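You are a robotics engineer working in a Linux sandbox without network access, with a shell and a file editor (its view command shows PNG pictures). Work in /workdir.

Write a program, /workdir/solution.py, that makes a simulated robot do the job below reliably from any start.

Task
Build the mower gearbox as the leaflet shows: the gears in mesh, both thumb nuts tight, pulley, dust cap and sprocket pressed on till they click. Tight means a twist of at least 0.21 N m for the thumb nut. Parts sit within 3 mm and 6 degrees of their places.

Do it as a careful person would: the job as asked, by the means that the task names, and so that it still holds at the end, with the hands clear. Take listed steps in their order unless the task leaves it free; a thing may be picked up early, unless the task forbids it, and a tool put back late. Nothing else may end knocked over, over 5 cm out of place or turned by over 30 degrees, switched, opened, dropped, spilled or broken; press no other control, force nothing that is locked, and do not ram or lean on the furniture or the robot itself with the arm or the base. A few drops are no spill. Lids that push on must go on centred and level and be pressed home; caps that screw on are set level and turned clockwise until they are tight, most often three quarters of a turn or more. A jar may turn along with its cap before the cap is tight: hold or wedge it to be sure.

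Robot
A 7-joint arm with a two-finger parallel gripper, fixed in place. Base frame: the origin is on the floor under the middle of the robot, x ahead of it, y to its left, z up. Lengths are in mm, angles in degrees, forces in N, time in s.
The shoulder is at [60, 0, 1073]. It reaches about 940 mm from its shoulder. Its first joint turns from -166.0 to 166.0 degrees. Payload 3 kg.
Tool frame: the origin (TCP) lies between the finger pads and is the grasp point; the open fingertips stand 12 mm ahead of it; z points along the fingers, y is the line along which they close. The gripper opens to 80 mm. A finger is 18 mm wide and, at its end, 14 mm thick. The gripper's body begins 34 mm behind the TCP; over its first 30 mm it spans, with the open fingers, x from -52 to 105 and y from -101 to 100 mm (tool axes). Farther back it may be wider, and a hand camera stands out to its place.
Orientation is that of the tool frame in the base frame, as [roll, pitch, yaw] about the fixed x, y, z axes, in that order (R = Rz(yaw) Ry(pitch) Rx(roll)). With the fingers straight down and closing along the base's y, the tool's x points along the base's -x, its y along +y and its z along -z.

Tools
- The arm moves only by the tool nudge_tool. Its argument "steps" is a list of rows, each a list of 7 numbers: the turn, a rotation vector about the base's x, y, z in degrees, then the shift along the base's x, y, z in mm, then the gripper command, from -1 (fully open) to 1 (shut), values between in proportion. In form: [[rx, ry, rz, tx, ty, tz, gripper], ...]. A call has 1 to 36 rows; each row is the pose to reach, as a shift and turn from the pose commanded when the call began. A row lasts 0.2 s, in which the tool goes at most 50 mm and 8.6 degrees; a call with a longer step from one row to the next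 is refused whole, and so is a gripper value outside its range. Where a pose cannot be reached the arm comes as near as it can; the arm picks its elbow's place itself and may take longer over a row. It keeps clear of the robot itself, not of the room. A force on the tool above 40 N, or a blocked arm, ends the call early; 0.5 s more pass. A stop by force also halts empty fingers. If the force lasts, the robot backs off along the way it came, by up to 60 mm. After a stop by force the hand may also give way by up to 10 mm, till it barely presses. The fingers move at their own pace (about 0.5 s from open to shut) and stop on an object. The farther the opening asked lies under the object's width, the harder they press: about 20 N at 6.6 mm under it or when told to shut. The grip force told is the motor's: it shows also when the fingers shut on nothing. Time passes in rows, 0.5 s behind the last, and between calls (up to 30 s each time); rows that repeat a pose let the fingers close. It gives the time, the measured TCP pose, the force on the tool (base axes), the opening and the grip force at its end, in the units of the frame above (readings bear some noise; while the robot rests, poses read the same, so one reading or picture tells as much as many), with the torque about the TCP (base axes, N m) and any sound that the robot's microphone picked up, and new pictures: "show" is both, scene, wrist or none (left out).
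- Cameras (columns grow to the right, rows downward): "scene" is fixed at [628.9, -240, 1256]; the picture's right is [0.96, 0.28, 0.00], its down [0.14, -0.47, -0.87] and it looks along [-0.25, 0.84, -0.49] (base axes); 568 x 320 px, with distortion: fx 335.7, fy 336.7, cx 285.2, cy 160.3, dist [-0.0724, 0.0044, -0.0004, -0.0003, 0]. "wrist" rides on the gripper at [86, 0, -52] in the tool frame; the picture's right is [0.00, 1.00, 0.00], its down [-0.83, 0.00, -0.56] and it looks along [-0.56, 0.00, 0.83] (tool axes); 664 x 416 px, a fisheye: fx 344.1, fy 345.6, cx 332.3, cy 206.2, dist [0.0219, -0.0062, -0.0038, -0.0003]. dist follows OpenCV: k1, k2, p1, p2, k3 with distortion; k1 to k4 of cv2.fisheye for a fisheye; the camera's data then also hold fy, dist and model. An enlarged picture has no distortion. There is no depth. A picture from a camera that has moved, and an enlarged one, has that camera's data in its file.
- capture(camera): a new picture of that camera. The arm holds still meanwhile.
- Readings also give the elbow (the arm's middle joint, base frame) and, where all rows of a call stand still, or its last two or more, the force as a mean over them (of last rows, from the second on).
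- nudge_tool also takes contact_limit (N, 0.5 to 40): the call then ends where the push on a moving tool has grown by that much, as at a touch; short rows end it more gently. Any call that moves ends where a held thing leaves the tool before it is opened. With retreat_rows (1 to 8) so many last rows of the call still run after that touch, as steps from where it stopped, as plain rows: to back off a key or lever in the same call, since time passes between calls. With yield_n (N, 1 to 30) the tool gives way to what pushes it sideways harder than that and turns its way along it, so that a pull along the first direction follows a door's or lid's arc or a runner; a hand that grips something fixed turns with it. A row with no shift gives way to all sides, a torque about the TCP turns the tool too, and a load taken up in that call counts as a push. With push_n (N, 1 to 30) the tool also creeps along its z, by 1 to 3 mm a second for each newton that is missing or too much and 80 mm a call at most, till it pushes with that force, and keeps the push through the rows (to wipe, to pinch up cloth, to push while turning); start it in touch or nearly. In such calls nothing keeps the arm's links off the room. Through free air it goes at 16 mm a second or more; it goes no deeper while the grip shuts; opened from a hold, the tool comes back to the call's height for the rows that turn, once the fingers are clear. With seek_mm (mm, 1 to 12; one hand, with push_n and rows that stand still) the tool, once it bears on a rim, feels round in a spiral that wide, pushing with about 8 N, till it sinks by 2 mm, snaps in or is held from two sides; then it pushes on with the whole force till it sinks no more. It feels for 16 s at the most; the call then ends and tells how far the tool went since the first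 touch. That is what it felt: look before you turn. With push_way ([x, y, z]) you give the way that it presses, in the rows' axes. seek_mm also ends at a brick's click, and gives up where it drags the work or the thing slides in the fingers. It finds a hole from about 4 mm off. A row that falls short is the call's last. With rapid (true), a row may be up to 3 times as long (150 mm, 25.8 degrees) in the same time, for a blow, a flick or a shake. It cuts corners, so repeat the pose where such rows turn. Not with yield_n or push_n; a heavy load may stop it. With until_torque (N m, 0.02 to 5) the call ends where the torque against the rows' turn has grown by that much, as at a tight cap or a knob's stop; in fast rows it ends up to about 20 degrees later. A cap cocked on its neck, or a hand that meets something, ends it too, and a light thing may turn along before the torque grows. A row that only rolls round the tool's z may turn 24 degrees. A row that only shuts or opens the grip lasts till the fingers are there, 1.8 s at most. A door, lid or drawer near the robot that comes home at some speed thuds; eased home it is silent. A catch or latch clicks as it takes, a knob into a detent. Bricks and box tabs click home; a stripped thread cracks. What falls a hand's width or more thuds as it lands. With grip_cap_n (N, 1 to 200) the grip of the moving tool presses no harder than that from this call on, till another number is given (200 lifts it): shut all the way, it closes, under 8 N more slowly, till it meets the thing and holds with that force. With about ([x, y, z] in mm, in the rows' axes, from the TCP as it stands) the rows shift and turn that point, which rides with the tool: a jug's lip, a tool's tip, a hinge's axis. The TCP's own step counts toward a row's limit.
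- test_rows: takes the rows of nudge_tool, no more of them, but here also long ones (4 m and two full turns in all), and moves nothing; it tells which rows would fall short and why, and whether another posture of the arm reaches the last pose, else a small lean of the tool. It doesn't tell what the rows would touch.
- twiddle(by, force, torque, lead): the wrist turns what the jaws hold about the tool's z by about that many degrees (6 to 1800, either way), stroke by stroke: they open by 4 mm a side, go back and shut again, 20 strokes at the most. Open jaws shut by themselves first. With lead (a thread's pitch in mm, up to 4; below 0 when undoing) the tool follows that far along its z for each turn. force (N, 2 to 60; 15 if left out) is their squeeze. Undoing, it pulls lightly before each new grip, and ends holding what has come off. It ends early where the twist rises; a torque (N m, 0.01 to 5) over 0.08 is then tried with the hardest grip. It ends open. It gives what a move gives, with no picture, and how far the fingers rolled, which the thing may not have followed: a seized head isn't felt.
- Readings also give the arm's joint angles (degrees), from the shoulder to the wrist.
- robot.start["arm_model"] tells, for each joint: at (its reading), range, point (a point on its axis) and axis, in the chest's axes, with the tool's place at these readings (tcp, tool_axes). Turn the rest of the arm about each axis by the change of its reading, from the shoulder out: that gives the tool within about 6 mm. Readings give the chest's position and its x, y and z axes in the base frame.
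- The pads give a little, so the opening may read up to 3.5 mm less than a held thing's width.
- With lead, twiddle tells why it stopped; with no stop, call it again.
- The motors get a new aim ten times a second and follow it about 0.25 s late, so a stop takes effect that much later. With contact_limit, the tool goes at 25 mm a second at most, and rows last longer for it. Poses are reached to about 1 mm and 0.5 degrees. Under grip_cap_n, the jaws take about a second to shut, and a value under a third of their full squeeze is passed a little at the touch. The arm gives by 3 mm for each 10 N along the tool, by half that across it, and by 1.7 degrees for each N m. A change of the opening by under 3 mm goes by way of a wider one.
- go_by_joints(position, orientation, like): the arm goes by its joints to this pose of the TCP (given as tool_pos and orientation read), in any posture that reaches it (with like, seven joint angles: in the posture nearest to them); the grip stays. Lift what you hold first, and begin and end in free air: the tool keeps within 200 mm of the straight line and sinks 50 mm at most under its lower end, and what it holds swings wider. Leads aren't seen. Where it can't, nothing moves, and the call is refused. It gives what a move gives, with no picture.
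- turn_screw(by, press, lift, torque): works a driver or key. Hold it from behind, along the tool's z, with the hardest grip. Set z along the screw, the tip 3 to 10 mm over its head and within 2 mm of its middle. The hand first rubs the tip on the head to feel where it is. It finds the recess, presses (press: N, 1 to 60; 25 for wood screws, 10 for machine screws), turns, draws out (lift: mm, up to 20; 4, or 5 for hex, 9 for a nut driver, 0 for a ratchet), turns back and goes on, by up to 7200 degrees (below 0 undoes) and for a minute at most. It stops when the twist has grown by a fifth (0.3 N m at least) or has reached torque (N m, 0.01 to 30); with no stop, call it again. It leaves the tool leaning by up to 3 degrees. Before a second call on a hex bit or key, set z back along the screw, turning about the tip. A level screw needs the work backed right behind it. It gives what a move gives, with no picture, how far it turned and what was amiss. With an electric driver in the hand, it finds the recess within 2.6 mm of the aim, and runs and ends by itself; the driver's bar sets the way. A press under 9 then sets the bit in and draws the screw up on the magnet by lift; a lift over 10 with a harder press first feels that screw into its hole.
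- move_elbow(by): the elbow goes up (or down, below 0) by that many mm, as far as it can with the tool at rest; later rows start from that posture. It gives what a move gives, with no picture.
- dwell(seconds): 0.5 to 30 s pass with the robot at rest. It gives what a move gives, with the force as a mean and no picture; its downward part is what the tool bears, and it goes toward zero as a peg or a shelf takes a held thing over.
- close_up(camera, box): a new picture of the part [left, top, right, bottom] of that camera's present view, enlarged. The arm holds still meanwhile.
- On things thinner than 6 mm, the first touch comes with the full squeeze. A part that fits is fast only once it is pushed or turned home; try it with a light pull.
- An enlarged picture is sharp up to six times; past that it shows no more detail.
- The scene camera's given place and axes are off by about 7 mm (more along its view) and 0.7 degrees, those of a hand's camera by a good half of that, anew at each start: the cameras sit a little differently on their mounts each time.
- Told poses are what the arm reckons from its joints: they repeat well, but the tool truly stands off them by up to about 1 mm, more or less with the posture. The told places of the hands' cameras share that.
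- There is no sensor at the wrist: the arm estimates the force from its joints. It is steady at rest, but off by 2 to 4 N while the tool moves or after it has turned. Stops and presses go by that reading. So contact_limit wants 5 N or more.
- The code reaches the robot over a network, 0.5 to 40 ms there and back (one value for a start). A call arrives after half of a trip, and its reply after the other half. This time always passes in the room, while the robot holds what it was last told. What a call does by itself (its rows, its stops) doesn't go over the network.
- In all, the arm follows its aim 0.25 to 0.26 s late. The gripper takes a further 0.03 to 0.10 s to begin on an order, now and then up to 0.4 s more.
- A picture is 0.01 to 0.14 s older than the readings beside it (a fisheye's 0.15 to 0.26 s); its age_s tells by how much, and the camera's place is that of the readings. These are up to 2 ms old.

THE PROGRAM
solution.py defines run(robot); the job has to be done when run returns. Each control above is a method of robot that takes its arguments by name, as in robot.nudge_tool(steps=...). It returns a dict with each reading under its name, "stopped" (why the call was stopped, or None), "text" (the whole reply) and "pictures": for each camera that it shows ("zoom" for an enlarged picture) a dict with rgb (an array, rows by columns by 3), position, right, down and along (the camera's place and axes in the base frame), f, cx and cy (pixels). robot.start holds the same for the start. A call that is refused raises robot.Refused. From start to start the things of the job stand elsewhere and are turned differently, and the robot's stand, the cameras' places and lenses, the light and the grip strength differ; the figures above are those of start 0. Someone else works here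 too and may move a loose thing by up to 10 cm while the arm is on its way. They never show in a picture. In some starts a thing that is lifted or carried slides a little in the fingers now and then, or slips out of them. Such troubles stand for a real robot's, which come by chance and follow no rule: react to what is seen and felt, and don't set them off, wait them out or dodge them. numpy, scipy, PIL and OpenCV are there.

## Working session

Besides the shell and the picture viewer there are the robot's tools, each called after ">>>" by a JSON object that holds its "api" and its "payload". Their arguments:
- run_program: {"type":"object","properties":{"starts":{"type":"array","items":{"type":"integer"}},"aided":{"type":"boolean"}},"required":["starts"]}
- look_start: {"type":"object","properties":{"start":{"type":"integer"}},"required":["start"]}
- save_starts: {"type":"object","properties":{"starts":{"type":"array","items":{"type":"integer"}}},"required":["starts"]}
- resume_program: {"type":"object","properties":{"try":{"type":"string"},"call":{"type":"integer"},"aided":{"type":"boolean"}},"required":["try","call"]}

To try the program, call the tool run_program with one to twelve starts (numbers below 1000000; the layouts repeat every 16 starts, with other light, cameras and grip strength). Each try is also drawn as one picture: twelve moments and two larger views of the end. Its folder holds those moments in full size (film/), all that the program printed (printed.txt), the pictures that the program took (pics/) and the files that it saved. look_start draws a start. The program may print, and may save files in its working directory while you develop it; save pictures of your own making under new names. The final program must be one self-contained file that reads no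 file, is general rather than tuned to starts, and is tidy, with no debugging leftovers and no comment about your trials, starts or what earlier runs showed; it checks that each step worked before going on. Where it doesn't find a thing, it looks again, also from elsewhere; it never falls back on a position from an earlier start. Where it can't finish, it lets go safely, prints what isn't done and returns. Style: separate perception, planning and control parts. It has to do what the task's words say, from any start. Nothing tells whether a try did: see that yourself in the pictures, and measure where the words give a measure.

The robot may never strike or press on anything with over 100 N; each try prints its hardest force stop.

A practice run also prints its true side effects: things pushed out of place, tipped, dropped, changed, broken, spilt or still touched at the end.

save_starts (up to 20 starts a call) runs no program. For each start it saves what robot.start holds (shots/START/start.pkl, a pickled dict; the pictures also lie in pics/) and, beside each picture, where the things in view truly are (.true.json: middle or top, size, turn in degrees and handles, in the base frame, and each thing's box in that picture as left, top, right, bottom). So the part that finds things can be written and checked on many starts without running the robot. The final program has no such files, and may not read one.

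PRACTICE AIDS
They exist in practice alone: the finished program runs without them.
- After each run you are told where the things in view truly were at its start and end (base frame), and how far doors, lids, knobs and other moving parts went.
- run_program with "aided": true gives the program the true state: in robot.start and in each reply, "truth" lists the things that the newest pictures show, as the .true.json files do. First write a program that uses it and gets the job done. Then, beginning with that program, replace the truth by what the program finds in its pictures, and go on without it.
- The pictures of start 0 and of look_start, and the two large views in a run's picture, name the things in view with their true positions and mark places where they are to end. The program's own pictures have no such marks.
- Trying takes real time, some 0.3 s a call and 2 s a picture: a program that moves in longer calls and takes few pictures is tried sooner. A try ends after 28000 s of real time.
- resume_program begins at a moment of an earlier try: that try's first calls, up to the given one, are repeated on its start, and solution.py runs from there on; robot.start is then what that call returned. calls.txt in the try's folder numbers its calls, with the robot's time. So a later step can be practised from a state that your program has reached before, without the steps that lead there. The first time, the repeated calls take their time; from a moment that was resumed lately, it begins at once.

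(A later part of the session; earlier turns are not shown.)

```bash
cd /workdir && cat src/a_math.py src/e1_arm.py src/e2_mover.py src/e3_scout.py
```

```text
"""Builds the mower gearbox of the leaflet.

The file has five parts: geometry, the models of the parts, perception, planning
and control. Lengths are in mm, forces in N and angles in radians unless a name
or a call of the robot says degrees. A pose is a 4 x 4 matrix.
"""
import itertools
from dataclasses import dataclass, field, replace
from functools import lru_cache

import cv2
import numpy as np
from scipy import ndimage, optimize, spatial
from scipy.spatial.transform import Rotation

cv2.setNumThreads(1)

# =============================================================================
# Geometry
# =============================================================================

DEG = np.pi / 180
EX, EY, UP = np.eye(3)


def unit(v):
    v = np.asarray(v, float)
    return v / np.maximum(np.linalg.norm(v, axis=-1, keepdims=True), 1e-12)


def turn(vector):
    """The rotation matrix of a rotation vector (or of many)."""
    return Rotation.from_rotvec(vector).as_matrix()


def turn_vector(matrix):
    return Rotation.from_matrix(matrix).as_rotvec()


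def pose_of(rotation=np.eye(3), position=(0, 0, 0)):
    """A pose (or many) from rotation and position."""
    rotation, position = np.asarray(rotation, float), np.asarray(position, float)
    pose = np.zeros(np.broadcast_shapes(rotation.shape[:-2], position.shape[:-1]) + (4, 4))
    pose[..., :3, :3], pose[..., :3, 3], pose[..., 3, 3] = rotation, position, 1
    return pose


def inverse(pose):
    return np.linalg.inv(pose)


def carry(pose, points):
    """Points given in a pose's frame, in the frame that the pose is given in."""
    points = np.asarray(points, float)
    if points.ndim == 1:
        return pose[..., :3, :3] @ points + pose[..., :3, 3]
    return points @ np.swapaxes(pose[..., :3, :3], -1, -2) + pose[..., None, :3, 3]


def shifted(pose, by):
    return pose_of(pose[..., :3, :3], pose[..., :3, 3] + by)


def turned(pose, vector, about):
    """The pose turned by a rotation vector about a point."""
    rotation = turn(vector)
    return pose_of(rotation, about - rotation @ about) @ pose


def swing(a, b):
    """The shortest rotation vector that takes direction a to direction b."""
    normal = np.cross(a, b)
    if np.linalg.norm(normal) < 1e-9:
        normal = np.cross(a, EX if abs(a[0]) < 0.9 else EY)
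    return unit(normal) * angle_between(a, b)


def angle_between(a, b):
    return np.arccos(np.clip(np.sum(unit(a) * unit(b), axis=-1), -1, 1))


def wrapped(angle, period=2 * np.pi):
    return (angle + period / 2) % period - period / 2


def heading_of(vector):
    return np.arctan2(vector[..., 1], vector[..., 0])


def level(heading):
    """The horizontal unit vector of a heading."""
    return np.stack([np.cos(heading), np.sin(heading), np.zeros_like(heading)], axis=-1)


def tool_rotation(heading, lean=0.0):
    """Fingers down with the camera toward `heading`; a positive lean lifts the camera."""
    return turn(np.multiply.outer(heading, UP)) @ np.diag([1.0, -1, -1]) @ turn(np.multiply.outer(lean, EY))



# =============================================================================
# Control
# =============================================================================

class Arm:
    """The robot's calls, in terms of poses of the tool."""

    ROWS = 36
    ROW_TURN = 8 * DEG
    GIVE = 0.35     # mm for each newton of push

    def __init__(self, robot):
        self.robot, self.reading = robot, robot.start
        self.aim, self.opening, self.clicked = self.pose, FULL_OPENING, False

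    @property
    def pose(self):
        rotation = Rotation.from_euler("xyz", self.reading["orientation"], degrees=True)
        return pose_of(rotation.as_matrix(), self.reading["tool_pos"])

    @property
    def angles(self):
        return np.radians(self.reading["joint angles"])

    @property
    def width(self):
        return self.reading["grip_width"]

    def move(self, *poses, opening=None, stride=30.0, rest=0, **options):
        """Goes through the poses in straight lines, then stands for `rest` rows; False where it was stopped."""
        self.opening = self.opening if opening is None else min(opening, FULL_OPENING)
        path = []
        for start, end in zip((self.aim, *poses), poses):
            vector, shift = turn_vector(end[:3, :3] @ start[:3, :3].T), end[:3, 3] - start[:3, 3]
            count = int(np.ceil(max(np.linalg.norm(shift) / stride, np.linalg.norm(vector) / self.ROW_TURN, 1)))
            path += [pose_of(turn(k / count * vector) @ start[:3, :3], start[:3, 3] + k / count * shift)
                     for k in range(1, count + 1)]
        path += [path[-1] if path else self.aim] * rest
        return all(self._rows(path[k:k + self.ROWS], options) for k in range(0, len(path), self.ROWS))

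    def _rows(self, path, options):
        rows = [[*np.degrees(turn_vector(pose[:3, :3] @ self.aim[:3, :3].T)), *(pose[:3, 3] - self.aim[:3, 3]),
                 1 - 2 * self.opening / FULL_OPENING] for pose in path]
        self.reading = self.robot.nudge_tool(steps=np.round(rows, 4).tolist(), **options)
        self.clicked |= any(word in str(self.reading.get("heard")) for word in ("snap", "click"))
        miss = self.pose - path[-1]
        whole = (not self.reading["stopped"] and np.abs(miss[:3, :3]).max() < 0.06
                 and np.linalg.norm(miss[:2 if "push_n" in options else 3, 3]) < 8)
        self.aim = path[-1] if whole else self.pose
        if whole and "push_n" in options:
            self.aim = shifted(self.aim, UP * ((self.pose - self.aim)[2, 3] - self.GIVE * options["push_n"]))
        return whole

    def press(self, force, *poses, rest=0, **options):
        """Creeps down till it pushes with this force, and keeps the push through the poses and `rest` rows."""
        return self.move(*poses, rest=min(rest, self.ROWS), push_n=force, push_way=[0, 0, -1], **options)

    def twiddle(self, degrees, torque):
        """Screws on what is between the jaws; True where the twist rose to this torque."""
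        self.reading = self.robot.twiddle(by=degrees, force=15, torque=torque, lead=THREAD_PITCH)
        self.aim, self.opening = self.pose, self.width
        return "rose to the torque" in str(self.reading["stopped"])

    def wring(self, torque):
        """Grips what is between the jaws as hard as it can and turns it on a little; True where it bears this torque."""
        start, opening = self.aim, self.opening
        self.move(turned(start, 40 * DEG * UP, start[:3, 3]))
        self.move(opening=0, rest=1)
        before, start = self.reading["moment"][2], self.aim
        self.move(*(turned(start, -angle * DEG * UP, start[:3, 3]) for angle in range(2, 41, 2)), until_torque=torque)
        borne = "torque" in str(self.reading["stopped"])
        log('wring',before,self.reading["moment"][2],round(angle_between(start[:3,0],self.pose[:3,0])/DEG,1),self.reading['grip_force'],self.reading["stopped"])
        self.move(opening=opening, rest=1)
        return borne

    def swing_to(self, pose, angles):
        """Goes by the joints to a pose in free air; False where it does not get there."""
        orientation = Rotation.from_matrix(pose[:3, :3]).as_euler("xyz", degrees=True)
        try:
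            self.reading = self.robot.go_by_joints(position=pose[:3, 3].tolist(), orientation=orientation.tolist(),
                                                   like=np.degrees(angles).tolist())
        except self.robot.Refused:
            return False
        arrived = not self.reading["stopped"] and np.linalg.norm((self.pose - pose)[:3, 3]) < 8
        self.aim = pose if arrived else self.pose
        return arrived

    def settle(self):
        """Lets the arm come to rest in free air, and takes its pose as the aim if the two have drifted apart."""
        self.reading = self.robot.dwell(seconds=0.5)
        if np.linalg.norm((self.pose - self.aim)[:3, 3]) > 1.5 or not np.allclose(self.pose[:3, :3], self.aim[:3, :3], atol=0.012):
            self.aim = self.pose

    def picture(self, camera, box):
        return self.robot.close_up(camera=camera, box=[int(round(edge)) for edge in box])["pictures"]["zoom"]


class Trouble(Exception):
    """A step did not work."""


class Deadlock(Trouble):
    """A step cannot work, however often it is tried."""


class Mover:
    """Takes the hand safely from place to place, and takes pictures with it."""

    def __init__(self, robot):
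        self.arm = Arm(robot)
        self.kinematics = Kinematics(robot.start)
        picture = robot.start["pictures"]["wrist"]
        self.focal, self.centre = picture["f"], np.array([picture["cx"], picture["cy"]])
        self.size = np.array(picture["rgb"].shape[1::-1])
        self.mount = np.eye(4)
        self.held = None        # the part in the fingers, with its pose in the tool frame

    @property
    def hand(self):
        return hand_points(round(self.arm.width))

    @property
    def body(self):
        """Points on the hand and on the part that it holds."""
        return np.vstack([self.hand, carry(self.held.pose, self.held.kind.skin)]) if self.held else self.hand

    @property
    def has_lost_hold(self):
        return bool(self.held) and self.arm.width < 6

    def travel(self, terrain, goal, angles):
        """Goes to a pose over the things on the table, low and slowly with a part; False where there is no way."""
        arm = self.arm
        if not self.held and self._is_hop(terrain, goal, angles):
            return arm.move(goal)
        if self.held:
            path = plan_carry(self.kinematics, terrain, arm.aim, arm.angles, goal, angles, self.body)
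            if path and arm.move(*path, stride=24) and np.abs(angles - arm.angles).max() < 35 * DEG:
                return True
        for lowest in (60, 200) if self.held else (120, 250):
            route = plan_route(self.kinematics, terrain, arm.aim, arm.angles, goal, angles, self.body, lowest)
            if route is None or self.has_lost_hold:
                return False
            rise, arrival, arrival_angles = route
            if (np.allclose(rise, arm.aim, atol=0.01) or arm.move(rise)) and arm.swing_to(arrival, arrival_angles):
                return np.allclose(arrival, goal, atol=0.01) or arm.move(goal)
        return False

    def _is_hop(self, terrain, goal, angles):
        start = self.arm.aim
        if np.abs(angles - self.arm.angles).max() > 25 * DEG or not np.allclose(start[:3, :3], goal[:3, :3], atol=0.05):
            return False
        line = shifted(start, np.linspace(0, 1, 12)[:, None] * (goal[:3, 3] - start[:3, 3]))
        return bool((terrain.headroom(carry(line, self.body), 3) > 10).all())

    def snap(self, target, radius):
        """A view from where the hand stands, enlarged to show `radius` round the target."""
        self.arm.settle()
        ray = carry(inverse(self.arm.pose @ CAMERA_POSE), target)
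        middle = self.focal * angle_between(ray, UP) * unit(ray[:2]) + self.centre
        half = int(np.clip(self.focal * np.arctan(radius / np.linalg.norm(ray)), 40, self.size[1] / 2))
        middle = np.clip(np.round(middle), half, self.size - half)
        picture = self.arm.picture("wrist", [*(middle - half), *(middle + half)])
        view = View.of(picture, [solid.moved(self.arm.pose) for solid in finger_solids(self.arm.width)])
        view.camera = view.camera @ self.mount
        return view

    def look(self, terrain, target, heading, slant, distance, radius, unlike=None):
        """A view of the target from about the wanted side, or None where the arm cannot get one."""
        for pose, angles in plan_looks(self.kinematics, terrain, target, heading, slant, distance, self.body, unlike):
            if self.travel(terrain, pose, angles):
                return self.snap(target, radius)
        return None


class Scout:
    """Looks round and keeps the scene up to date."""

    def __init__(self, mover):
        self.mover = mover
        self.scene, self.palette, self.belt_side = None, None, -1.0

    def look(self, terrain, place, heading, slant, distance, radius, unlike=None):
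        """As `Mover.look`, with the heading in the bench frame and the angles in degrees; a list of up to one view."""
        heading = heading * DEG + heading_of(self.scene.bench[:3, 0])
        view = self.mover.look(terrain, place, heading, slant * DEG, distance, radius, unlike)
        return [] if view is None else [view]

    def explore(self):
        """Finds the bench, calibrates the hand camera on the gearbox's base and finds the parts."""
        views = self._find_base()
        views += self._sweep()
        bores = carry(self.scene.bench, [(x, 0, BASE_TOP) for x in BORE_XS])
        self._calibrate([view for view in views if view.shows(bores).all()], views, 5)
        scene = self.scene
        scene.bench = shifted(scene.bench, CHAMFER * UP)
        self.palette = Palette(views, scene.bench)
        self.belt_side = belt_end(views, scene.bench, self.palette)
        scene.leaflet = find_leaflet(views, scene.bench, self.palette)
        self._take_stock(views, 8)

    def _find_base(self):
        arm = self.mover.arm
        wide = [View.of(arm.picture(camera, [0, 0, *picture["rgb"].shape[1::-1]]))
                for camera, picture in arm.robot.start["pictures"].items()]
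        for attempt in range(3):
            self.scene = Scene(find_bench(wide, (700, 760, 820))[0])
            self.scene.leaflet = self.scene.place(0, 150, TABLE_Z)
            views = []
            for sides, spread in (([(-90, 12, 340), (-50, 35, 330), (-130, 35, 330)], 60),
                                  ([(-170, 26, 205), (-90, 26, 205), (-10, 26, 205)], 8)):
                terrain, middle = Terrain(self.scene), carry(self.scene.bench, BASE_TOP * UP)
                views += [view for side in sides for view in self.look(terrain, middle, *side, 150)]
                if len(views) < 2 or self._calibrate(views, views, spread) < 0.45:
                    break
            else:
                return views
            wide += views
        raise Trouble("the gearbox's base was not found")

    def _calibrate(self, base_views, views, spread):
        """Corrects the camera's mount and the bench frame where the base is clearly seen; tells how clearly."""
        change, bench = calibrate(base_views, self.scene.bench, spread)
        corrected = [replace(view, camera=view.camera @ change) for view in base_views]
        support = edge_support(corrected, BASE_FINE, bench)[0]
        if support >= 0.45:
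            self.mover.mount, self.scene.bench = self.mover.mount @ change, bench
            for view in views:
                view.camera = view.camera @ change
        return support

    def _sweep(self, heading=-90, slant=12):
        terrain, xs = Terrain(self.scene), (-360, -180, 0, 180, 360)
        places = [(x, y, 0) for y, way in ((-190, 1), (-40, -1), (110, 1)) for x in xs[::way]]
        return [view for place in carry(self.scene.bench, places)
                for view in self.look(terrain, place, heading, slant, 340, 175)]

    def search(self, kind, near=None):
        """Looks for what is missing, round a place and then all over, till no part of this kind is missing."""
        if near is not None and kind in self.scene.missing():
            terrain = Terrain(self.scene)
            self._take_stock([view for side in (-160, -90, -20)
                              for view in self.look(terrain, near, side, 18, 320, 170)], 3, near)
        for heading, slant in ((-140, 20), (-40, 20), (-90, 5)):
            if kind in self.scene.missing():
                self._take_stock(self._sweep(heading, slant), 10)

    def _take_stock(self, views, close_looks, near=None):
        """Adds the missing parts that the views show, with a close look at doubtful ones and at unexplained colours."""
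        scene, looked = self.scene, []
        for _ in range(3):
            spots = [(colour, place) for colour, place in colour_spots(views, scene, self.palette)
                     if near is None or np.linalg.norm((place - near)[:2]) < 170]
            found = find_loose_parts(views, scene, self.palette, spots)
            scene.loose += found
            looked += [part.middle for part in found]
            for part in found:
                if part.support < 0.66:
                    self.locate(part)
            if not found:
                break
        for colour, place in spots:
            kinds = [kind for kind in STOCK if kind.colour == colour and kind in scene.missing()]
            fresh = all(np.linalg.norm((place - other)[:2]) > 18 for other in looked)
            if kinds and close_looks and fresh and all(part.distance(place) > 8 for part in scene.loose):
                close_looks -= 1
                looked.append(place)
                near_views = self.near_views(place, max(kind.size for kind in kinds) + 35)
                scene.loose += filter(None, [near_views and recognise(near_views, scene, self.palette, kinds, place)])

    def near_views(self, place, radius):
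        """Up to two near views of a place, from different sides."""
        terrain = Terrain(self.scene)
        views = self.look(terrain, place, -135, 26, 130 + radius, radius)
        return views + self.look(terrain, place, -45, 26, 130 + radius, radius, views[0].eye if views else None)

    def locate(self, part):
        """Looks closely at a loose part and notes what lies there; gives the views if it is such a part."""
        scene, kind = self.scene, part.kind
        views = self.near_views(part.middle, kind.size + 35)
        scene.loose.remove(part)
        if not views:
            return []
        seen = fit_part(views, kind, part.pose, 2.5, blockers=scene.screens(part.middle))
        rivals = [seen] if seen.plausible and self.palette.likeness(views, seen) > 0.2 else []
        if not rivals or seen.support < 0.72:
            kinds = [other for other in STOCK if other.colour == kind.colour and other in scene.missing()]
            rivals += filter(None, [recognise(views, scene, self.palette, kinds, part.middle)])
        if not rivals:
            return []
        seen = max(rivals, key=lambda rival: rival.evidence)
        part.kind, part.pose, part.support, part.length = seen.kind, seen.pose, seen.support, seen.length
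        part.pose = scene.grounded(part)
        scene.loose.append(part)
        return views if part.kind is kind else []
```

```bash
cd /workdir && cat src/e4_handler.py src/e5_fitter.py src/f_builder.py
```

```text
class Handler:
    """Takes parts, carries them and lets them go."""

    TOUCH = 9.0
    PAD_GIVE = 1.0

    def __init__(self, mover, scene):
        self.mover, self.arm, self.scene = mover, mover.arm, scene
        self.origin = None          # the stand in which the held part was taken, and the part as it lay
        self.lost = None            # the kind of a part that got away, and where

    def go(self, pose, angles):
        """Travels to a pose, in the posture nearest to these joint angles."""
        angles, reached = self.mover.kinematics.solve(pose[None], angles)
        arrived = reached[0] and self.mover.travel(Terrain(self.scene), pose, angles[0])
        self.check_hold()
        if not arrived:
            raise Trouble("the arm found no way")

    def check_hold(self):
        if self.mover.has_lost_hold:
            place = carry(self.arm.pose, self.mover.held.middle)
            self.lost = self.mover.held.kind, np.r_[place[:2], self.scene.floor_under(place)]
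            self.mover.held = None
            raise Trouble("the part slipped out of the fingers")

    def rise(self, height):
        self.arm.move(shifted(self.arm.aim, height * approach_of(self.arm.aim)), stride=15)

    def take(self, part, transfer, views):
        """Grips a loose part, after a last look at it from over the grasp, and lifts it."""
        arm, pick, kind = self.arm, transfer.pick, part.kind
        height = max(carry(part.pose, kind.skin)[:, 2].max() - pick.pose[2, 3], 0) + 35
        self.go(shifted(pick.pose, height * approach_of(pick.pose)), pick.angles)
        arm.move(opening=pick.opening, rest=2)
        goal = shifted(pick.pose, self._last_look(part, views))
        if not arm.move(goal, stride=10, contact_limit=self.TOUCH):
            if np.linalg.norm((arm.pose - goal)[:3, 3]) > 3:
                self.rise(height)
                raise Trouble("the fingers met something")
            self.rise(1)
        arm.move(opening=0, rest=1)
        if abs(arm.width + self.PAD_GIVE - transfer.grasp.width) > 3.5:
            self.let_go(pick.opening, height)
            raise Trouble("the fingers did not close on the part")
        self.scene.loose.remove(part)
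        miss = carry(inverse(arm.pose), goal[:3, 3]) * (1, 0, 1)
        self.mover.held, self.origin = Part(kind, shifted(inverse(transfer.grasp.pose), miss)), (pick, part)
        self.rise(height)
        self.check_hold()

    def _last_look(self, part, views):
        """How far the part lies from where it was seen before."""
        view, screens = self.mover.snap(part.middle, part.kind.size + 12), self.scene.screens(part.middle, part)
        seen = fit_part([view], part.kind, part.pose, 1.5, (1, 1, 1, 0.01, 0.01, 0.05), screens)
        if seen.support < 0.55 * part.support or np.linalg.norm(seen.middle - part.middle) > 4:
            raise Trouble("the part is no longer where it was")
        return fit_part([*views, view], part.kind, part.pose, 1.5, blockers=screens).middle - part.middle

    def let_go(self, opening, height):
        self.arm.move(opening=opening, rest=1)
        self.mover.held = None
        self.rise(height)

    def set_down(self, place, resting):
        """Lowers the held part onto a free spot till it touches, and lets it go."""
        arm = self.arm
        self.go(shifted(place.pose, 30 * UP), place.angles)
        if arm.move(shifted(place.pose, 8 * UP), stride=5, contact_limit=self.TOUCH):
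            arm.move(shifted(place.pose, -10 * UP), stride=2, contact_limit=6)
        self.check_hold()
        self.rise(0.8)
        self.scene.loose.append(resting)
        if resting.tilt > 5 * DEG:
            arm.move(opening=arm.width + 5, rest=10)
        self.let_go(place.opening, resting.kind.height + 25)

    def put_back(self):
        """Puts the held part back where it was taken."""
        pick, part = self.origin
        held = self.mover.held
        axis = part.axis * np.sign(part.axis @ pick.pose[:3, :3] @ held.axis)
        pose = stood_on(pick.pose, held, part.middle - axis * held.kind.height / 2, axis)
        free = Terrain(self.scene).room(shifted(pose, 2 * UP)[None], hand_points(pick.opening), 1)[0]
        self.set_down(replace(pick, pose=pose) if free else pick, part)


class Fitter:
    """Puts the part in the hand on its seat, and makes it fast there."""

    HOME = 4.0          # a part that is this near its seat drops the rest of the way
    TIGHT = 0.3         # N m
    NUT_GRIP = 18.0     # the height over a nut's foot at which it is turned

    def __init__(self, handler, scout):
        self.handler, self.scout = handler, scout
        self.mover, self.arm, self.scene = handler.mover, handler.arm, handler.scene

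    def place(self, seat, stand):
        """Puts the held part on its mate and lets it go; gives the part as it should stand then."""
        for spiral in (3, 4, 6):
            goal = self._line_up(seat, stand)
            self.arm.clicked = False
            if self._insert(seat, goal, spiral):
                break
            self.handler.rise(seat.entry + 12 - seat.z - self._gap(goal))
            self.handler.check_hold()
        else:
            raise Trouble("the part does not go on")
        part = replace(self.mover.held, pose=self.arm.pose @ self.mover.held.pose)
        if seat.kind is NUT:
            self.arm.twiddle(360, self.TIGHT)
        self.handler.let_go(max(stand.opening, self.arm.opening), 45)
        return part

    def _line_up(self, seat, stand):
        """Holds the part over its mate and looks at both; gives the tool's pose with the part on its seat."""
        arm, scene, kind = self.arm, self.scene, seat.kind
        self.handler.go(shifted(stand.pose, UP * (seat.entry - seat.z + 12 + 0.8 * min(kind.radius, 25))), stand.angles)
        view = self.mover.snap(carry(arm.pose, self.mover.held.pose[:3, 3]), min(kind.height + 35, 80) if kind.round else 200)
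        self.handler.check_hold()
        held = find_held(view, self.mover.held, arm.pose)
        log('held',held.middle-self.mover.held.middle,held.axis-self.mover.held.axis,round(held.support,2),round(held.length))
        if held.support < 0.22:
            raise Trouble("the part's place in the fingers is not clear")
        turned_by = angle_between(arm.pose[:3, :3] @ held.axis, UP)
        self.mover.held = held
        if turned_by > (4 if kind is NUT else 25) * DEG:
            raise Trouble("the part has turned in the fingers")
        blockers = [*replace(held, pose=arm.pose @ held.pose).solids, *scene.blockers()]
        offset = find_mate(view, *seat.mate(scene), blockers) if kind.round else np.zeros(3)
        log('mate',scene.bench[:3,:3].T@offset)
        goal = seating_pose(scene, seat, arm.pose, held)
        if not Terrain(scene).room(shifted(goal, self.HOME * UP)[None], hand_points(round(arm.width) + 6), 1)[0]:
            raise Trouble("the hand has no room at the seat with this hold")
        return shifted(goal, offset)

    def _gap(self, goal):
        return (self.arm.pose - goal)[2, 3]

    def _insert(self, seat, goal, spiral):
        """Pushes the part onto its mate, feeling for the way where it bears on a rim; True where it went on."""
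        arm, depth = self.arm, seat.entry - seat.z
        arm.move(shifted(goal, UP * (depth + 12)), shifted(goal, UP * (depth + 3)), stride=5, rest=1)
        arm.press(8, rest=int(depth / 1.5) + 6)
        log('gap',self._gap(goal).round(1))
        if seat.kind is NUT:
            return not arm.press(8, rest=10, seek_mm=spiral) and self._gap(goal) < depth + 1.5
        enough = depth - 3 if seat.kind in PRESS_ONS else self.HOME
        for _ in range(3):
            self.handler.check_hold()
            gap = self._gap(goal)
            if gap < enough:
                break
            if seat.kind in SHAFTS and gap < depth - 1.5:
                self._wiggle(carry(arm.pose, self.mover.held.pose[:3, 3]))
            elif gap < depth - 3:
                arm.press(10, rest=int(gap / 1.5) + 6)
            if self._gap(goal) > enough:
                arm.press(10, rest=15, seek_mm=spiral)
            log('gap',self._gap(goal).round(1))
            if self._gap(goal) > gap - 1.5:
                break
        if self._gap(goal) >= enough:
            return False
        for force in (14, 20) if seat.kind in PRESS_ONS else ():
            if not arm.clicked:
                arm.press(force, rest=12)
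        return True

    def _wiggle(self, foot):
        """Turns a shaft to and fro under a light push, so that its teeth find the gaps of the next gear."""
        angles = np.r_[np.arange(1, 9), np.arange(7, -9, -1), np.arange(-7, 1)] * 1.2 * DEG
        self.arm.press(6, *(turned(self.arm.aim, angle * UP, foot) for angle in angles))

    def secure(self, seat, part):
        """Sees that a part that was let go on its mate is home and fast, and notes it as fitted."""
        part = self._inspect(seat, part)
        if seat.kind is NUT:
            part = self._tighten(seat, part)
        elif seat.kind in PRESS_ONS and not self.arm.clicked:
            part = self._press_home(seat, part)
        if seat.gap_of(self.scene, part) > SEATED:
            self.scene.loose.append(part)
            raise Trouble("the part is not home")
        pose = self.scene.place(seat.x, 0, seat.z)
        spin = heading_of(part.pose[:3, 0]) - heading_of(pose[:3, 0]) if part.kind.gears else 0
        self.scene.fitted.append(replace(part, pose=pose @ pose_of(turn(spin * UP))))

    def _inspect(self, seat, part):
        """The part as it stands on its mate, from where the hand is and, in doubt, from two more sides."""
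        scene, kind = self.scene, seat.kind
        views, seen = [self.mover.snap(part.middle, kind.size + 25)], None
        for more in (False, True):
            views += self.scout.near_views(part.middle, kind.size + 25) if more else []
            seen = find_on_mate(views, part, scene.place(seat.x, 0, seat.z), seat.entry - seat.z, scene.blockers())
            gap = seat.gap_of(scene, seen)
            log('seated',carry(inverse(scene.bench),seen.pose[:3,3])-(seat.x,0,seat.z),round(seen.tilt/DEG,1),round(seen.support,2),round(seen.length))
            if seen.support > 0.45 and gap < (np.inf if more or kind is NUT else SEATED):
                return seen
        self.handler.lost = kind, part.middle
        raise Trouble("the part did not stay on its seat")

    def _stand_over(self, seat, part, height, width):
        """Takes the hand over a seat with the fingers down and this far apart; gives its pose at a height there."""
        planner = TransferPlanner(self.mover.kinematics, self.scene, part, self.scene.place(seat.x, 0, seat.z))
        stand = planner.reach_down(height, width)
        if stand is None:
            raise Trouble("the hand has no room at the seat")
        self.handler.go(shifted(stand.pose, 55 * UP), stand.angles)
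        self.arm.move(opening=width, rest=2)
        return stand.pose

    def _tighten(self, seat, nut):
        """Screws a nut that stands on its stud down till it is tight."""
        for _ in range(6):
            gap = seat.gap_of(self.scene, nut)
            pose = self._stand_over(seat, nut, self.NUT_GRIP, 2 * NUT.radius + 12)
            self.arm.move(shifted(pose, UP * max(gap, 0)), stride=10, contact_limit=self.handler.TOUCH)
            tight = any(self.arm.twiddle(1080, self.TIGHT) | self.arm.wring(self.TIGHT) for _ in range(1 + int(max(gap, 0) / 4)))
            self.handler.rise(45)
            nut = self._inspect(seat, nut)
            if tight and seat.gap_of(self.scene, nut) < SEATED:
                return nut
        self.scene.loose.append(nut)
        raise Trouble("the nut does not come tight")

    def _press_home(self, seat, part):
        """Presses a part down its shaft with the shut fingertips till it clicks."""
        arm = self.arm
        pose = self._stand_over(seat, part, part.kind.height + FINGER_REACH + 2, 0)
        arm.move(shifted(pose, UP * (max(seat.gap_of(self.scene, part), 0) + 4)), stride=10, contact_limit=self.handler.TOUCH)
        for force in (12, 22, 30):
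            if not arm.clicked:
                arm.press(force, rest=15)
        self.handler.rise(55)
        arm.move(opening=FULL_OPENING, rest=2)
        return self._inspect(seat, part)


class Builder:
    """Works through the leaflet, and tries each step again till it has worked."""

    TRIES = 14

    def __init__(self, robot):
        self.mover = Mover(robot)
        self.scout = Scout(self.mover)
        self.scene = self.handler = self.fitter = None
        self.to_do = leaflet_order(-1)

    def prepare(self):
        self.scout.explore()
        self.scene, self.to_do = self.scout.scene, leaflet_order(self.scout.belt_side)
        self.handler = Handler(self.mover, self.scene)
        self.fitter = Fitter(self.handler, self.scout)

    def fill_next_seat(self):
        seat, reason = self.to_do[0], "it kept needing another hold"
        for _ in range(self.TRIES):
            try:
                if self.mover.held:
                    self.handler.put_back()
                if self._advance(seat):
                    self.to_do.pop(0)
                    return
            except Trouble as trouble:
                reason = trouble
                if isinstance(trouble, Deadlock):
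                    break
                log('TROUBLE',trouble)
        raise Trouble(f"the {seat} could not be fitted: {reason}")

    def _planner(self, part, seat):
        return TransferPlanner(self.mover.kinematics, self.scene, part, self.scene.place(seat.x, 0, seat.z))

    def _advance(self, seat):
        """Brings a part one transfer nearer to the seat; True once it is fitted."""
        if self.handler.lost:
            lost, self.handler.lost = self.handler.lost, None
            self.scout.search(*lost)
        part, aside = self._choose(seat)
        place, kind = part.middle, part.kind
        views = self.scout.locate(part)
        log('locate',part.kind.name,carry(inverse(self.scene.bench),part.middle).round(),part.middle-place,round(part.support,2),round(part.tilt/DEG),len(views))
        if not views:
            self.scout.search(kind, place)
            return False
        if not aside and seat.gap_of(self.scene, part) < (np.inf if kind in (NUT, *PRESS_ONS) else SEATED):
            self.scene.loose.remove(part)
            self.mover.arm.clicked = False
            self.fitter.secure(seat, part)
            return True
        transfer = self._planner(part, seat).clearing() if aside else self._planner(part, seat).plan()
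        if transfer is None:
            raise Trouble("there is no way to take the part")
        log('transfer',round(transfer.grasp.lean/DEG),transfer.grasp.width,transfer.grasp.pose[:3,3],round(transfer.pick.cost,1),round(transfer.place.cost,1),transfer.resting and round(transfer.resting.tilt/DEG))
        self.handler.take(part, transfer, views)
        if transfer.resting:
            self.handler.set_down(transfer.place, transfer.resting)
            return False
        self.fitter.secure(seat, self.fitter.place(seat, transfer.place))
        return True

    def _choose(self, seat):
        """The part to take next, and whether it is only in the way of the one that is wanted."""
        scene = self.scene
        if all(part.kind is not seat.kind for part in scene.loose):
            self.scout.search(seat.kind)
        parts = [part for part in scene.loose if part.kind is seat.kind]
        if not parts:
            raise Deadlock("no such part was found")
        foot = scene.place(seat.x, 0, seat.z)[:3, 3]
        for part in parts:
            if part.distance(foot) < 40:
                return part, False
        planners = {part: self._planner(part, seat) for part in parts}
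        direct = {part: planners[part].direct(part) for part in parts}
        for part in sorted(parts, key=lambda part: direct[part].cost if direct[part] else 50 + part.tilt):
            if direct[part] or planners[part].plan():
                return part, False
        return self._hindrance(parts, seat) or (parts[0], False)

    def _hindrance(self, parts, seat):
        """A loose part that keeps the hand from one of these parts or from the seat, with True; or None."""
        foot = self.scene.place(seat.x, 0, seat.z)[:3, 3]
        for part in parts:
            nearness = {other: min(other.distance(foot), other.distance(part.middle))
                        for other in self.scene.loose if other is not part}
            near = [other for other in sorted(nearness, key=nearness.get) if nearness[other] < 130]
            cleared = replace(self.scene, loose=[other for other in self.scene.loose if other not in near])
            if near and TransferPlanner(self.mover.kinematics, cleared, part, pose_of(self.scene.bench[:3, :3], foot)).plan():
                return next(((other, True) for other in near if self._planner(other, seat).clearing()), None)
        return None

    def withdraw(self):
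        """Lets go of anything still held, and takes the hand clear."""
        arm = self.mover.arm
        if self.mover.held:
            try:
                self.handler.put_back()
            except Trouble:
                arm.move(shifted(arm.aim, -300 * UP), stride=5, contact_limit=8)
                self.handler.let_go(arm.width + 10, 40)
        arm.move(shifted(arm.aim, 100 * UP))


def run(robot):
    builder = Builder(robot)
    try:
        builder.prepare()
        while builder.to_do:
            builder.fill_next_seat()
        print("The gearbox is built.")
    except (Trouble, robot.Refused) as trouble:
        print(f"Stopped: {trouble}. Not done: {'; '.join(map(str, builder.to_do))}.")
    finally:
        builder.withdraw()
```

```bash
cd /workdir && cat src/d2_paths.py src/d3_grasps.py
```

```text
class Terrain:
    """How high things stand over each spot of the table, also with them grown sideways by some margins."""

    PITCH = 1.5
    AREA = ((-720, 720), (-600, 480))
    MARGINS = (0.7, 2.2, 4.5, 9.0, 18.0, 36.0, 66.0)
    GAP = 0.7

    def __init__(self, scene, without=None):
        self.to_bench = inverse(scene.bench)
        self.corner = np.array(self.AREA)[:, 0]
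        grid = plan_grid(*self.AREA, self.PITCH, 1000)
        heights = np.full(grid.shape[:2], TABLE_Z, np.float32)
        for solid in scene.obstacles(without):
            solid = solid.moved(self.to_bench)
            reach = (np.abs(solid.pose[:3, :3]) @ solid.half)[:2] + self.PITCH
            (left, top), (right, bottom) = (self._cells(solid.pose[:2, 3] + side * reach) for side in (-1, 1))
            window = np.s_[top:bottom + 1, left:right + 1]
            enter, leave = solid.crossing(grid[window], -UP)
            heights[window] = np.maximum(heights[window], np.where(enter < leave, 1000 - enter, TABLE_Z))
        self.maps, grown = [], 0
        for margin in self.MARGINS:
            cells = int(np.ceil(margin / self.PITCH)) - grown
            heights = cv2.dilate(heights, cv2.getStructuringElement(cv2.MORPH_ELLIPSE, (2 * cells + 1,) * 2))
            self.maps.append(heights)
            grown += cells

    def _cells(self, points):
        limit = np.ptp(self.AREA, axis=1) / self.PITCH
        return np.clip((points[..., :2] - self.corner) / self.PITCH + 0.5, 0, limit).astype(np.int32)

    def headroom(self, points, level):
        """How far points lie over what stands within the margin of that level."""
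        points = points @ self.to_bench[:3, :3].T + self.to_bench[:3, 3]
        cells = self._cells(points)
        return points[..., 2] - self.maps[level][cells[..., 1], cells[..., 0]]

    def room(self, poses, points, levels=5):
        """For each pose of a body: how many of the margins its points keep, 0 where they touch."""
        kept, left = np.zeros(len(poses), int), np.arange(len(poses))
        for level in range(levels):
            chunks = np.array_split(left, len(left) * len(points) // 200000 + 1)
            left = np.concatenate([chunk[(self.headroom(carry(poses[chunk], points), level) > self.GAP).all(-1)]
                                   for chunk in chunks])
            kept[left] += 1
        return kept


@lru_cache
def hand_points(opening, coarse=False):
    """Points on the hand and its fingers, in the tool frame."""
    body = [Solid(solid.pose, solid.half + 1.5, solid.round).skin(200 if coarse else 8) for solid in HAND_BODY]
    fingers = np.vstack([solid.skin(5) for solid in finger_solids(opening)])
    tips = fingers[fingers[:, 2] > FINGER_REACH - 1]
    return np.vstack(body + ([tips] + [solid.skin(200) for solid in finger_solids(opening)] if coarse else [fingers]))


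def postures(kinematics, terrain, poses, seed=None):
    """Joint angles for each pose, and how awkward they are: infinite where the arm cannot stand so."""
    angles, reached = kinematics.solve(poses, seed)
    joints = kinematics.forward(angles)[1]
    links = np.stack([joints[:, 5], carry(poses, -WRIST_BACK * UP), 0.7 * joints[:, 5] + 0.3 * joints[:, 3]], 1)
    clear = (terrain.headroom(links, -1) > 68).all(1)
    spare = np.minimum(angles - kinematics.low, kinematics.high - angles).min(1)
    awkward = 2 * ramp(-spare, -15 * DEG, 0) + 2 * ramp(-angles[:, 3], -55 * DEG, -36 * DEG)
    return angles, np.where(reached & clear, awkward + abs(angles[:, [4, 6]]) @ (0.6, 0.1), np.inf)


def plan_route(kinematics, terrain, start, angles, goal, goal_angles, body, lowest):
    """The lowest safe swing of the joints from over one pose to over another: both its ends, and the last angles."""
    floor = -terrain.to_bench[2, 3]
    inward = [-unit((pose[:3, 3] - kinematics.shoulder) * (1, 1, 0)) for pose in (start, goal)]
    for height, drawn_in in itertools.product(range(lowest, 400, 45), (0, 60, 140)):
        ends = np.array([shifted(pose, UP * max(0, floor + height - pose[2, 3]) + way * drawn_in * is_far)
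                         for pose, way, is_far in zip((start, goal), inward, np.array([angles, goal_angles])[:, 3] < 1.2)])
        solved, reached = kinematics.solve(ends, np.array([angles, goal_angles]))
        sweep = kinematics.forward(np.linspace(*solved, 4 + int(np.abs(solved[1] - solved[0]).max() / 0.06)))[0]
        leads = np.array([shifted(pose, share * (end[:3, 3] - pose[:3, 3]))
                          for pose, end in zip((start, goal), ends) for share in (0.25, 0.5, 0.75)])
        if (reached.all() and (terrain.headroom(carry(sweep, body[::2]), 4) > 22).all()
                and terrain.room(leads, body, 1).all()):
            return ends[0], ends[1], solved[1]
    return None


def plan_carry(kinematics, terrain, start, angles, goal, goal_angles, body):
    """Poses on the straight way to a goal, just over what stands between; None where the arm cannot follow them."""
    count = 3 + int(max(np.linalg.norm((goal - start)[:3, 3]) / 20, np.abs(goal_angles - angles).max() / 0.12))
    seeds = np.linspace(angles, goal_angles, count)
    poses = kinematics.forward(seeds)[0]
    poses[0], poses[-1], poses[:, :3, 3] = start, goal, np.linspace(start[:3, 3], goal[:3, 3], count)
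    needed = ndimage.maximum_filter1d(poses[:, 2, 3] + 14 - terrain.headroom(carry(poses, body), 3).min(1), 3)
    needed[[0, -1]] = np.maximum(needed[[0, -1]], poses[[0, -1], 2, 3])
    poses[:, 2, 3] = np.minimum(np.maximum.accumulate(needed), np.maximum.accumulate(needed[::-1])[::-1])
    if poses[:, 2, 3].max() < max(start[2, 3], goal[2, 3]) + 130 and np.isfinite(postures(kinematics, terrain, poses, seeds)[1]).all():
        return [*poses, goal]
    return None


def plan_looks(kinematics, terrain, target, heading, slant, distance, body, unlike=None):
    """Poses (with joint angles) from which the camera sees a target, the nearest to the wanted view first."""
    turns, tips = (grid.ravel() * DEG for grid in np.meshgrid(np.arange(-180, 180, 20), (-20, -10, 0, 10, 20)))
    headings, slants = heading + turns, slant + tips
    eyes = target + distance * (level(headings) * np.sin(slants)[:, None] + UP * np.cos(slants)[:, None])
    rotations = tool_rotation(headings, CAMERA_SLANT - VIEW_RISE - slants)
    poses = pose_of(rotations, eyes - rotations @ CAMERA_PLACE)
    angles, awkward = postures(kinematics, terrain, poses)
    cost = (abs(turns) + 3 * abs(tips)) / DEG / 30 + awkward
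    cost[(terrain.headroom(carry(poses, body[::2]), 4) < 25).any(1)] = np.inf
    if unlike is not None:
        cost += 10 * (angle_between(eyes - target, unlike - target) < 25 * DEG)
    return [(poses[k], angles[k]) for k in np.argsort(cost)[:4] if np.isfinite(cost[k])]


@dataclass(eq=False)
class Grasp:
    """The tool's pose in a part's frame, the width held, the lean against the part's axis, and how poor a hold it is."""

    pose: np.ndarray
    width: float
    lean: float
    cost: float


@lru_cache
def grasps_of(kind):
    """The holds in which the pads bear on one band of the part and nothing else touches it."""
    pad_middle, pad_half = np.array([0, 0, 3.0]), np.array([7.8, 1, 8.0])
    body = hand_points(0)[(hand_points(0)[:, 2] < -32) & (hand_points(0)[:, 2] > -90) & (abs(hand_points(0)[:, 1]) < 6)]
    grasps = []
    for (width, low, high), lean in itertools.product(kind.grips, np.arange(-180, 180, 5) if kind.round else [0]):
        places = plan_grid((-12.5, 12) if lean % 180 else (0, 0), (low - 13, high + 13), 1.25)
        poses = pose_of(tool_rotation(0.0, lean * DEG), places[..., [0, 2, 1]])
        line = np.linspace(low + 0.5, high - 0.5, 40)[:, None] * UP
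        borne = (abs(carry(inverse(poses), line) - pad_middle) < pad_half).all(-1)
        bearing = borne.mean(-1) * (high - low - 1)
        centres = borne @ line / np.maximum(borne.sum(-1, keepdims=True), 1)
        off_pad = np.linalg.norm(carry(poses, pad_middle) - centres, axis=-1)
        costs = 8 / np.maximum(bearing, 1) + off_pad / 10 + abs(centres[..., 2] - kind.weight_z) / 40
        kept = costs == costs.min(1, keepdims=True)
        kept[::2, ::2] = True
        poses, costs = poses[kept & (bearing > 3.5)], costs[kept & (bearing > 3.5)]
        finger = plan_grid((-11, 10.5), (-34, FINGER_REACH + 0.5), 2.2, width / 2 + 1.2).reshape(-1, 3)[:, [0, 2, 1]]
        clear = (kind.distance(carry(poses, finger)).min(1) > 0.7) & (kind.distance(carry(poses, body)).min(1) > 3)
        grasps += [Grasp(shifted(pose, aside * EX), width, lean * DEG, cost + abs(aside) / 12)
                   for pose, cost in zip(poses[clear], costs[clear]) for aside in ([0] if kind.round else range(-30, 31, 15))]
    return grasps


@lru_cache
def releases_of(kind):
    """The tilts at which a part may be let go on a flat, each with the tilt at which it then comes to rest."""
    tilts = np.arange(181)
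    height = kind.depth(UP * np.cos(tilts * DEG)[:, None]) + (kind.weight_z - kind.middle[2]) * np.cos(tilts * DEG)
    rests = tilts
    for _ in tilts:
        options = np.clip(rests + np.array([[0], [-1], [1]]), 0, 180)
        rests = options[height[options].argmin(0), tilts]
    return [(tilt * DEG, rests[tilt] * DEG) for tilt in range(0, 181, 5)
            if abs(tilt - rests[tilt]) <= 15 and rests[min(tilt + 14, 180)] <= rests[tilt]]


def spins_of(kind, step=10):
    """The turns about its axis after which a part looks the same to the fingers."""
    return pose_of(turn(np.outer(np.arange(0, 360, step if kind.round else 180) * DEG, UP)))


def approach_of(pose):
    """The steepest way out from a grasp that keeps the part between the fingers."""
    return unit(UP - pose[..., 2:3, 1] * pose[..., :3, 1])


@dataclass
class Stand:
    """A pose of the tool with its joint angles, its fingers' opening, and how cramped or awkward it is."""

    pose: np.ndarray
    angles: np.ndarray
    opening: float
    cost: float


def hand_height(poses, opening):
    """The height of the hand's lowest point in each of these poses."""
    points = hand_points(opening, True)
    corners = points[spatial.ConvexHull(points).vertices]
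    return (poses[:, 2, :3] @ corners.T).min(1) + poses[:, 2, 3]


def best_in_groups(costs, groups):
    """The index of the cheapest member of each group, cheapest first."""
    order = np.argsort(costs)
    return order[np.sort(np.unique(groups[order], return_index=True)[1])]


def find_stands(kinematics, terrain, poses, costs, groups, opening):
    """Of each group of poses the best one that the arm can take, cheapest first, as (index, stand)."""
    chosen = np.flatnonzero((poses[:, 2, 2] < -np.cos(70 * DEG)) & (abs(poses[:, 2, 1]) < np.sin(40 * DEG)))
    chosen = chosen[terrain.room(poses[chosen], hand_points(opening, True), 1) > 0]
    low = terrain.room(shifted(poses[chosen], -1.5 * UP), hand_points(opening, True), 2)
    total = costs[chosen] + np.choose(low, (1.5, 0.7, 0)) + 2 * abs(poses[chosen, 2, 1]) + 2 * (1 + poses[chosen, 2, 2])
    order = best_in_groups(total, groups[chosen])[:300]
    chosen, total = chosen[order], total[order]
    rooms = [terrain.room(shifted(poses[chosen], rise * approach_of(poses[chosen])), hand_points(opening))
             for rise in (0, 20)]
    total = total + np.choose(np.minimum(*rooms), (np.inf, 3, 1.2, 0.5, 0.2, 0))
    chosen, total = chosen[np.isfinite(total)], total[np.isfinite(total)]
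    if not len(chosen):
        return []
    angles, awkward = postures(kinematics, terrain, poses[chosen])
    total += awkward
    return [(chosen[k], Stand(poses[chosen[k]], angles[k], opening, total[k]))
            for k in np.argsort(total) if np.isfinite(total[k])]


@dataclass
class Transfer:
    """How a part is taken and where it is put: on its seat or, with `resting`, down again to lie as that part."""

    grasp: Grasp
    pick: Stand
    place: Stand
    resting: Part = None

    @property
    def cost(self):
        return self.pick.cost + self.place.cost


class TransferPlanner:
    """Plans how one loose part gets to its seat, by way of other holds where it lies badly."""

    def __init__(self, kinematics, scene, part, seat):
        self.kinematics, self.scene, self.part, self.seat = kinematics, scene, part, seat
        self.terrain = Terrain(scene, without=part)
        self.seatings = {}

    def plan(self):
        """The next transfer on the best way to the seat; or None."""
        direct = self.direct(self.part)
        if direct and direct.cost < 7:
            return direct
        turning = self.turning(self.part)
        if turning and turning.place.cost < 5.5:
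            return turning
        return self.carrying() or turning or direct

    def turning(self, part):
        """The best transfer that sets the part down again nearer to upright, and lets it go on from there; or None."""
        transfers = self._staged(part, lambda rest: rest < part.tilt - 20 * DEG, 0)
        return next((one for one in transfers if self.direct(one.resting) or self.turning(one.resting)), None)

    def carrying(self):
        """The best transfer to a free spot where the part is easier to deal with; or None."""
        transfers = self._staged(self.part, lambda rest: rest >= self.part.tilt - 20 * DEG, 50)
        return next((one for one in transfers if self.direct(one.resting) or self.turning(one.resting)), None)

    def clearing(self):
        """The best transfer that takes the part well away from where it lies; or None."""
        return next(iter(self._staged(self.part, lambda rest: True, 140)), None)

    def direct(self, part):
        """The best transfer straight to the seat, or None."""
        grasps = [grasp for grasp in grasps_of(part.kind) if abs(grasp.lean) <= 60 * DEG * (part.kind in SHAFTS)]
        costs = [(grasp.lean != 0) + abs(grasp.lean) / DEG / 15 + (0 if grasp.lean else self._seating_cost(grasp))
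                 for grasp in grasps]
        for grasp, pick in self._picks(part, grasps, costs)[:20]:
            if self.seating(grasp):
                pick.cost -= 0 if grasp.lean else self._seating_cost(grasp)
                return Transfer(grasp, pick, self.seating(grasp)[0])
        return None

    def seating(self, grasp):
        """The stands, best first, in which this grasp holds the part on its seat."""
        if grasp not in self.seatings:
            poses = self.seat @ spins_of(self.part.kind, 5) @ grasp.pose
            found = find_stands(self.kinematics, self.terrain, poses, np.zeros(len(poses)), np.arange(len(poses)),
                                grasp.width + 8)
            self.seatings[grasp] = [stand for _, stand in found]
        return self.seatings[grasp]

    def reach_down(self, height, width):
        """The best stand with the fingers straight down, this far apart, at a height over the seat; or None."""
        stands = self.seating(Grasp(pose_of(tool_rotation(0.0), height * UP), width, 0.0, 0.0))
        return stands[0] if stands else None

    def _seating_cost(self, grasp):
        return min((stand.cost for stand in self.seating(grasp)), default=99)

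    def _picks(self, part, grasps, costs):
        """The ways to take the part in these grasps, best first, as (grasp, stand)."""
        kind, found = part.kind, []
        frames = [kind.posed(part.middle, way * part.axis) for way in (1, -1)[:1 + kind.ends_alike]]
        frames = (np.array(frames if kind.round else [part.pose])[:, None] @ spins_of(kind)).reshape(-1, 4, 4)
        floor = carry(part.pose, kind.skin)[:, 2].min()
        for width, (play, dearer) in itertools.product({grasp.width for grasp in grasps}, ((14, 0), (6, 1.2))):
            some = [k for k, grasp in enumerate(grasps) if grasp.width == width]
            poses = (frames @ np.array([grasps[k].pose for k in some])[:, None]).reshape(-1, 4, 4)
            priors = np.repeat([costs[k] + grasps[k].cost + dearer for k in some], len(frames))
            groups = np.add.outer([round(grasps[k].lean / DEG) * len(frames) for k in some], np.arange(len(frames))).ravel()
            heights = hand_height(poses, width + play) - floor
            able = np.flatnonzero((heights > Terrain.GAP) & (poses[:, 2, 2] < 0))
            able = able[np.unique([best_in_groups(priors[able] - gain * np.minimum(heights[able], most), groups[able])
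                                   for gain, most in ((0, 0), (1, 2.4), (0.5, 7), (0.5, 16), (0.5, 40))])]
            found += [(grasps[some[able[index] // len(frames)]], stand) for index, stand
                      in find_stands(self.kinematics, self.terrain, poses[able], priors[able], groups[able], width + play)]
        return sorted(found, key=lambda pair: pair[1].cost)

    def _staged(self, part, wanted, least):
        """Some transfers, best first, to free spots at `least` this far off, where the part rests at a `wanted` tilt."""
        kind, options = part.kind, {}
        grasps = grasps_of(kind)
        poses = np.array([grasp.pose for grasp in grasps])
        for (tilt, rest), side in itertools.product(releases_of(kind), (1, -1)):
            if wanted(rest):
                axis = turn(side * tilt * EY) @ UP
                lying = pose_of(turn(side * tilt * EY), UP * kind.depth(axis) - axis * kind.height / 2)
                heights, steepness = hand_height(lying @ poses, 60), -(lying @ poses)[:, 2, 2]
                costs = (8 * (rest > 0) + rest / DEG / 20 + abs(tilt - rest) / DEG / 6 + 2 * ramp(-heights, -6, -2)
                         + 2 * (1 - steepness))
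                for k in np.flatnonzero((heights > 2) & (steepness > 0.4)):
                    if costs[k] < options.get(grasps[k], [np.inf])[0]:
                        options[grasps[k]] = costs[k], lying, side * rest
        transfers, tried = [], []
        for grasp, pick in self._picks(part, list(options), [option[0] for option in options.values()]):
            if grasp.lean not in tried and len(tried) < 5:
                tried.append(grasp.lean)
                transfers += self._set_downs(part, grasp, pick, *options[grasp][1:], least)[:2]
        return sorted(transfers, key=lambda transfer: transfer.cost)[:6]

    def _set_downs(self, part, grasp, pick, lying, rest, least):
        """Transfers, best first, that let the part go as `lying` on a free spot at `least` this far away.

        The poorer the hold, the more a long way counts against it.
        """
        kind, weakness = part.kind, max(1.5 * (grasp.cost - 2), 0.1)
        spots, costs = free_spots(self.terrain, self.kinematics, part, rest)
        ways = np.linalg.norm((spots - part.middle)[:, :2], axis=1)
        costs = np.where(ways >= least, costs + weakness * ways / 40, np.inf)
        best = np.argsort(costs)[:min(14, np.isfinite(costs).sum())]
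        spins = spins_of(kind, 15)
        frames = (pose_of(position=spots[best])[:, None] @ spins).reshape(-1, 4, 4)
        found = find_stands(self.kinematics, self.terrain, frames @ lying @ grasp.pose, np.repeat(costs[best], len(spins)),
                            np.arange(len(frames)), grasp.width + 14)
        axis = turn(rest * EY) @ UP
        resting = kind.posed(UP * kind.depth(axis), axis)
        transfers = [Transfer(grasp, pick, replace(stand, cost=stand.cost + weakness * abs(stand.angles - pick.angles).max()),
                              Part(kind, frames[index] @ resting)) for index, stand in found]
        return sorted(transfers, key=lambda transfer: transfer.cost)


def free_spots(terrain, kinematics, part, tilt):
    """Places on the board or the table where a part can rest at this tilt, and how cramped, far or risky each is."""
    grid = np.vstack([plan_grid((-480, 480), (-170, 80), 30).reshape(-1, 3), carry(terrain.to_bench, part.middle)])
    grid[:, 2] = 0
    on_board = BOARD.distance(grid) < 1
    grid[:, 2] = np.where(on_board, 0, TABLE_Z)
    spots = carry(inverse(terrain.to_bench), grid)

    def unevenness(reach):
        disc = np.vstack([circle(r, 8) for r in np.linspace(1, reach, 8)])
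        return terrain.headroom(spots[:, None] + np.c_[disc, np.zeros(len(disc))], 1)

    flat = (abs(unevenness(part.kind.size + 12)) < 1).all(1) & (grid[:, 1] > TABLE_EDGE_Y + 80)
    costs = (6 * np.clip(-unevenness(110), 0, 30).mean(1) / 30 + 2 * (abs(unevenness(60)) > 1).mean(1)
             + abs(np.linalg.norm((spots - kinematics.shoulder)[:, :2], axis=1) - 530) / 150)
    if tilt:
        costs += 3 * ramp(-grid[:, 1], 100, 170) + ~on_board
    return spots[flat], costs[flat]
```

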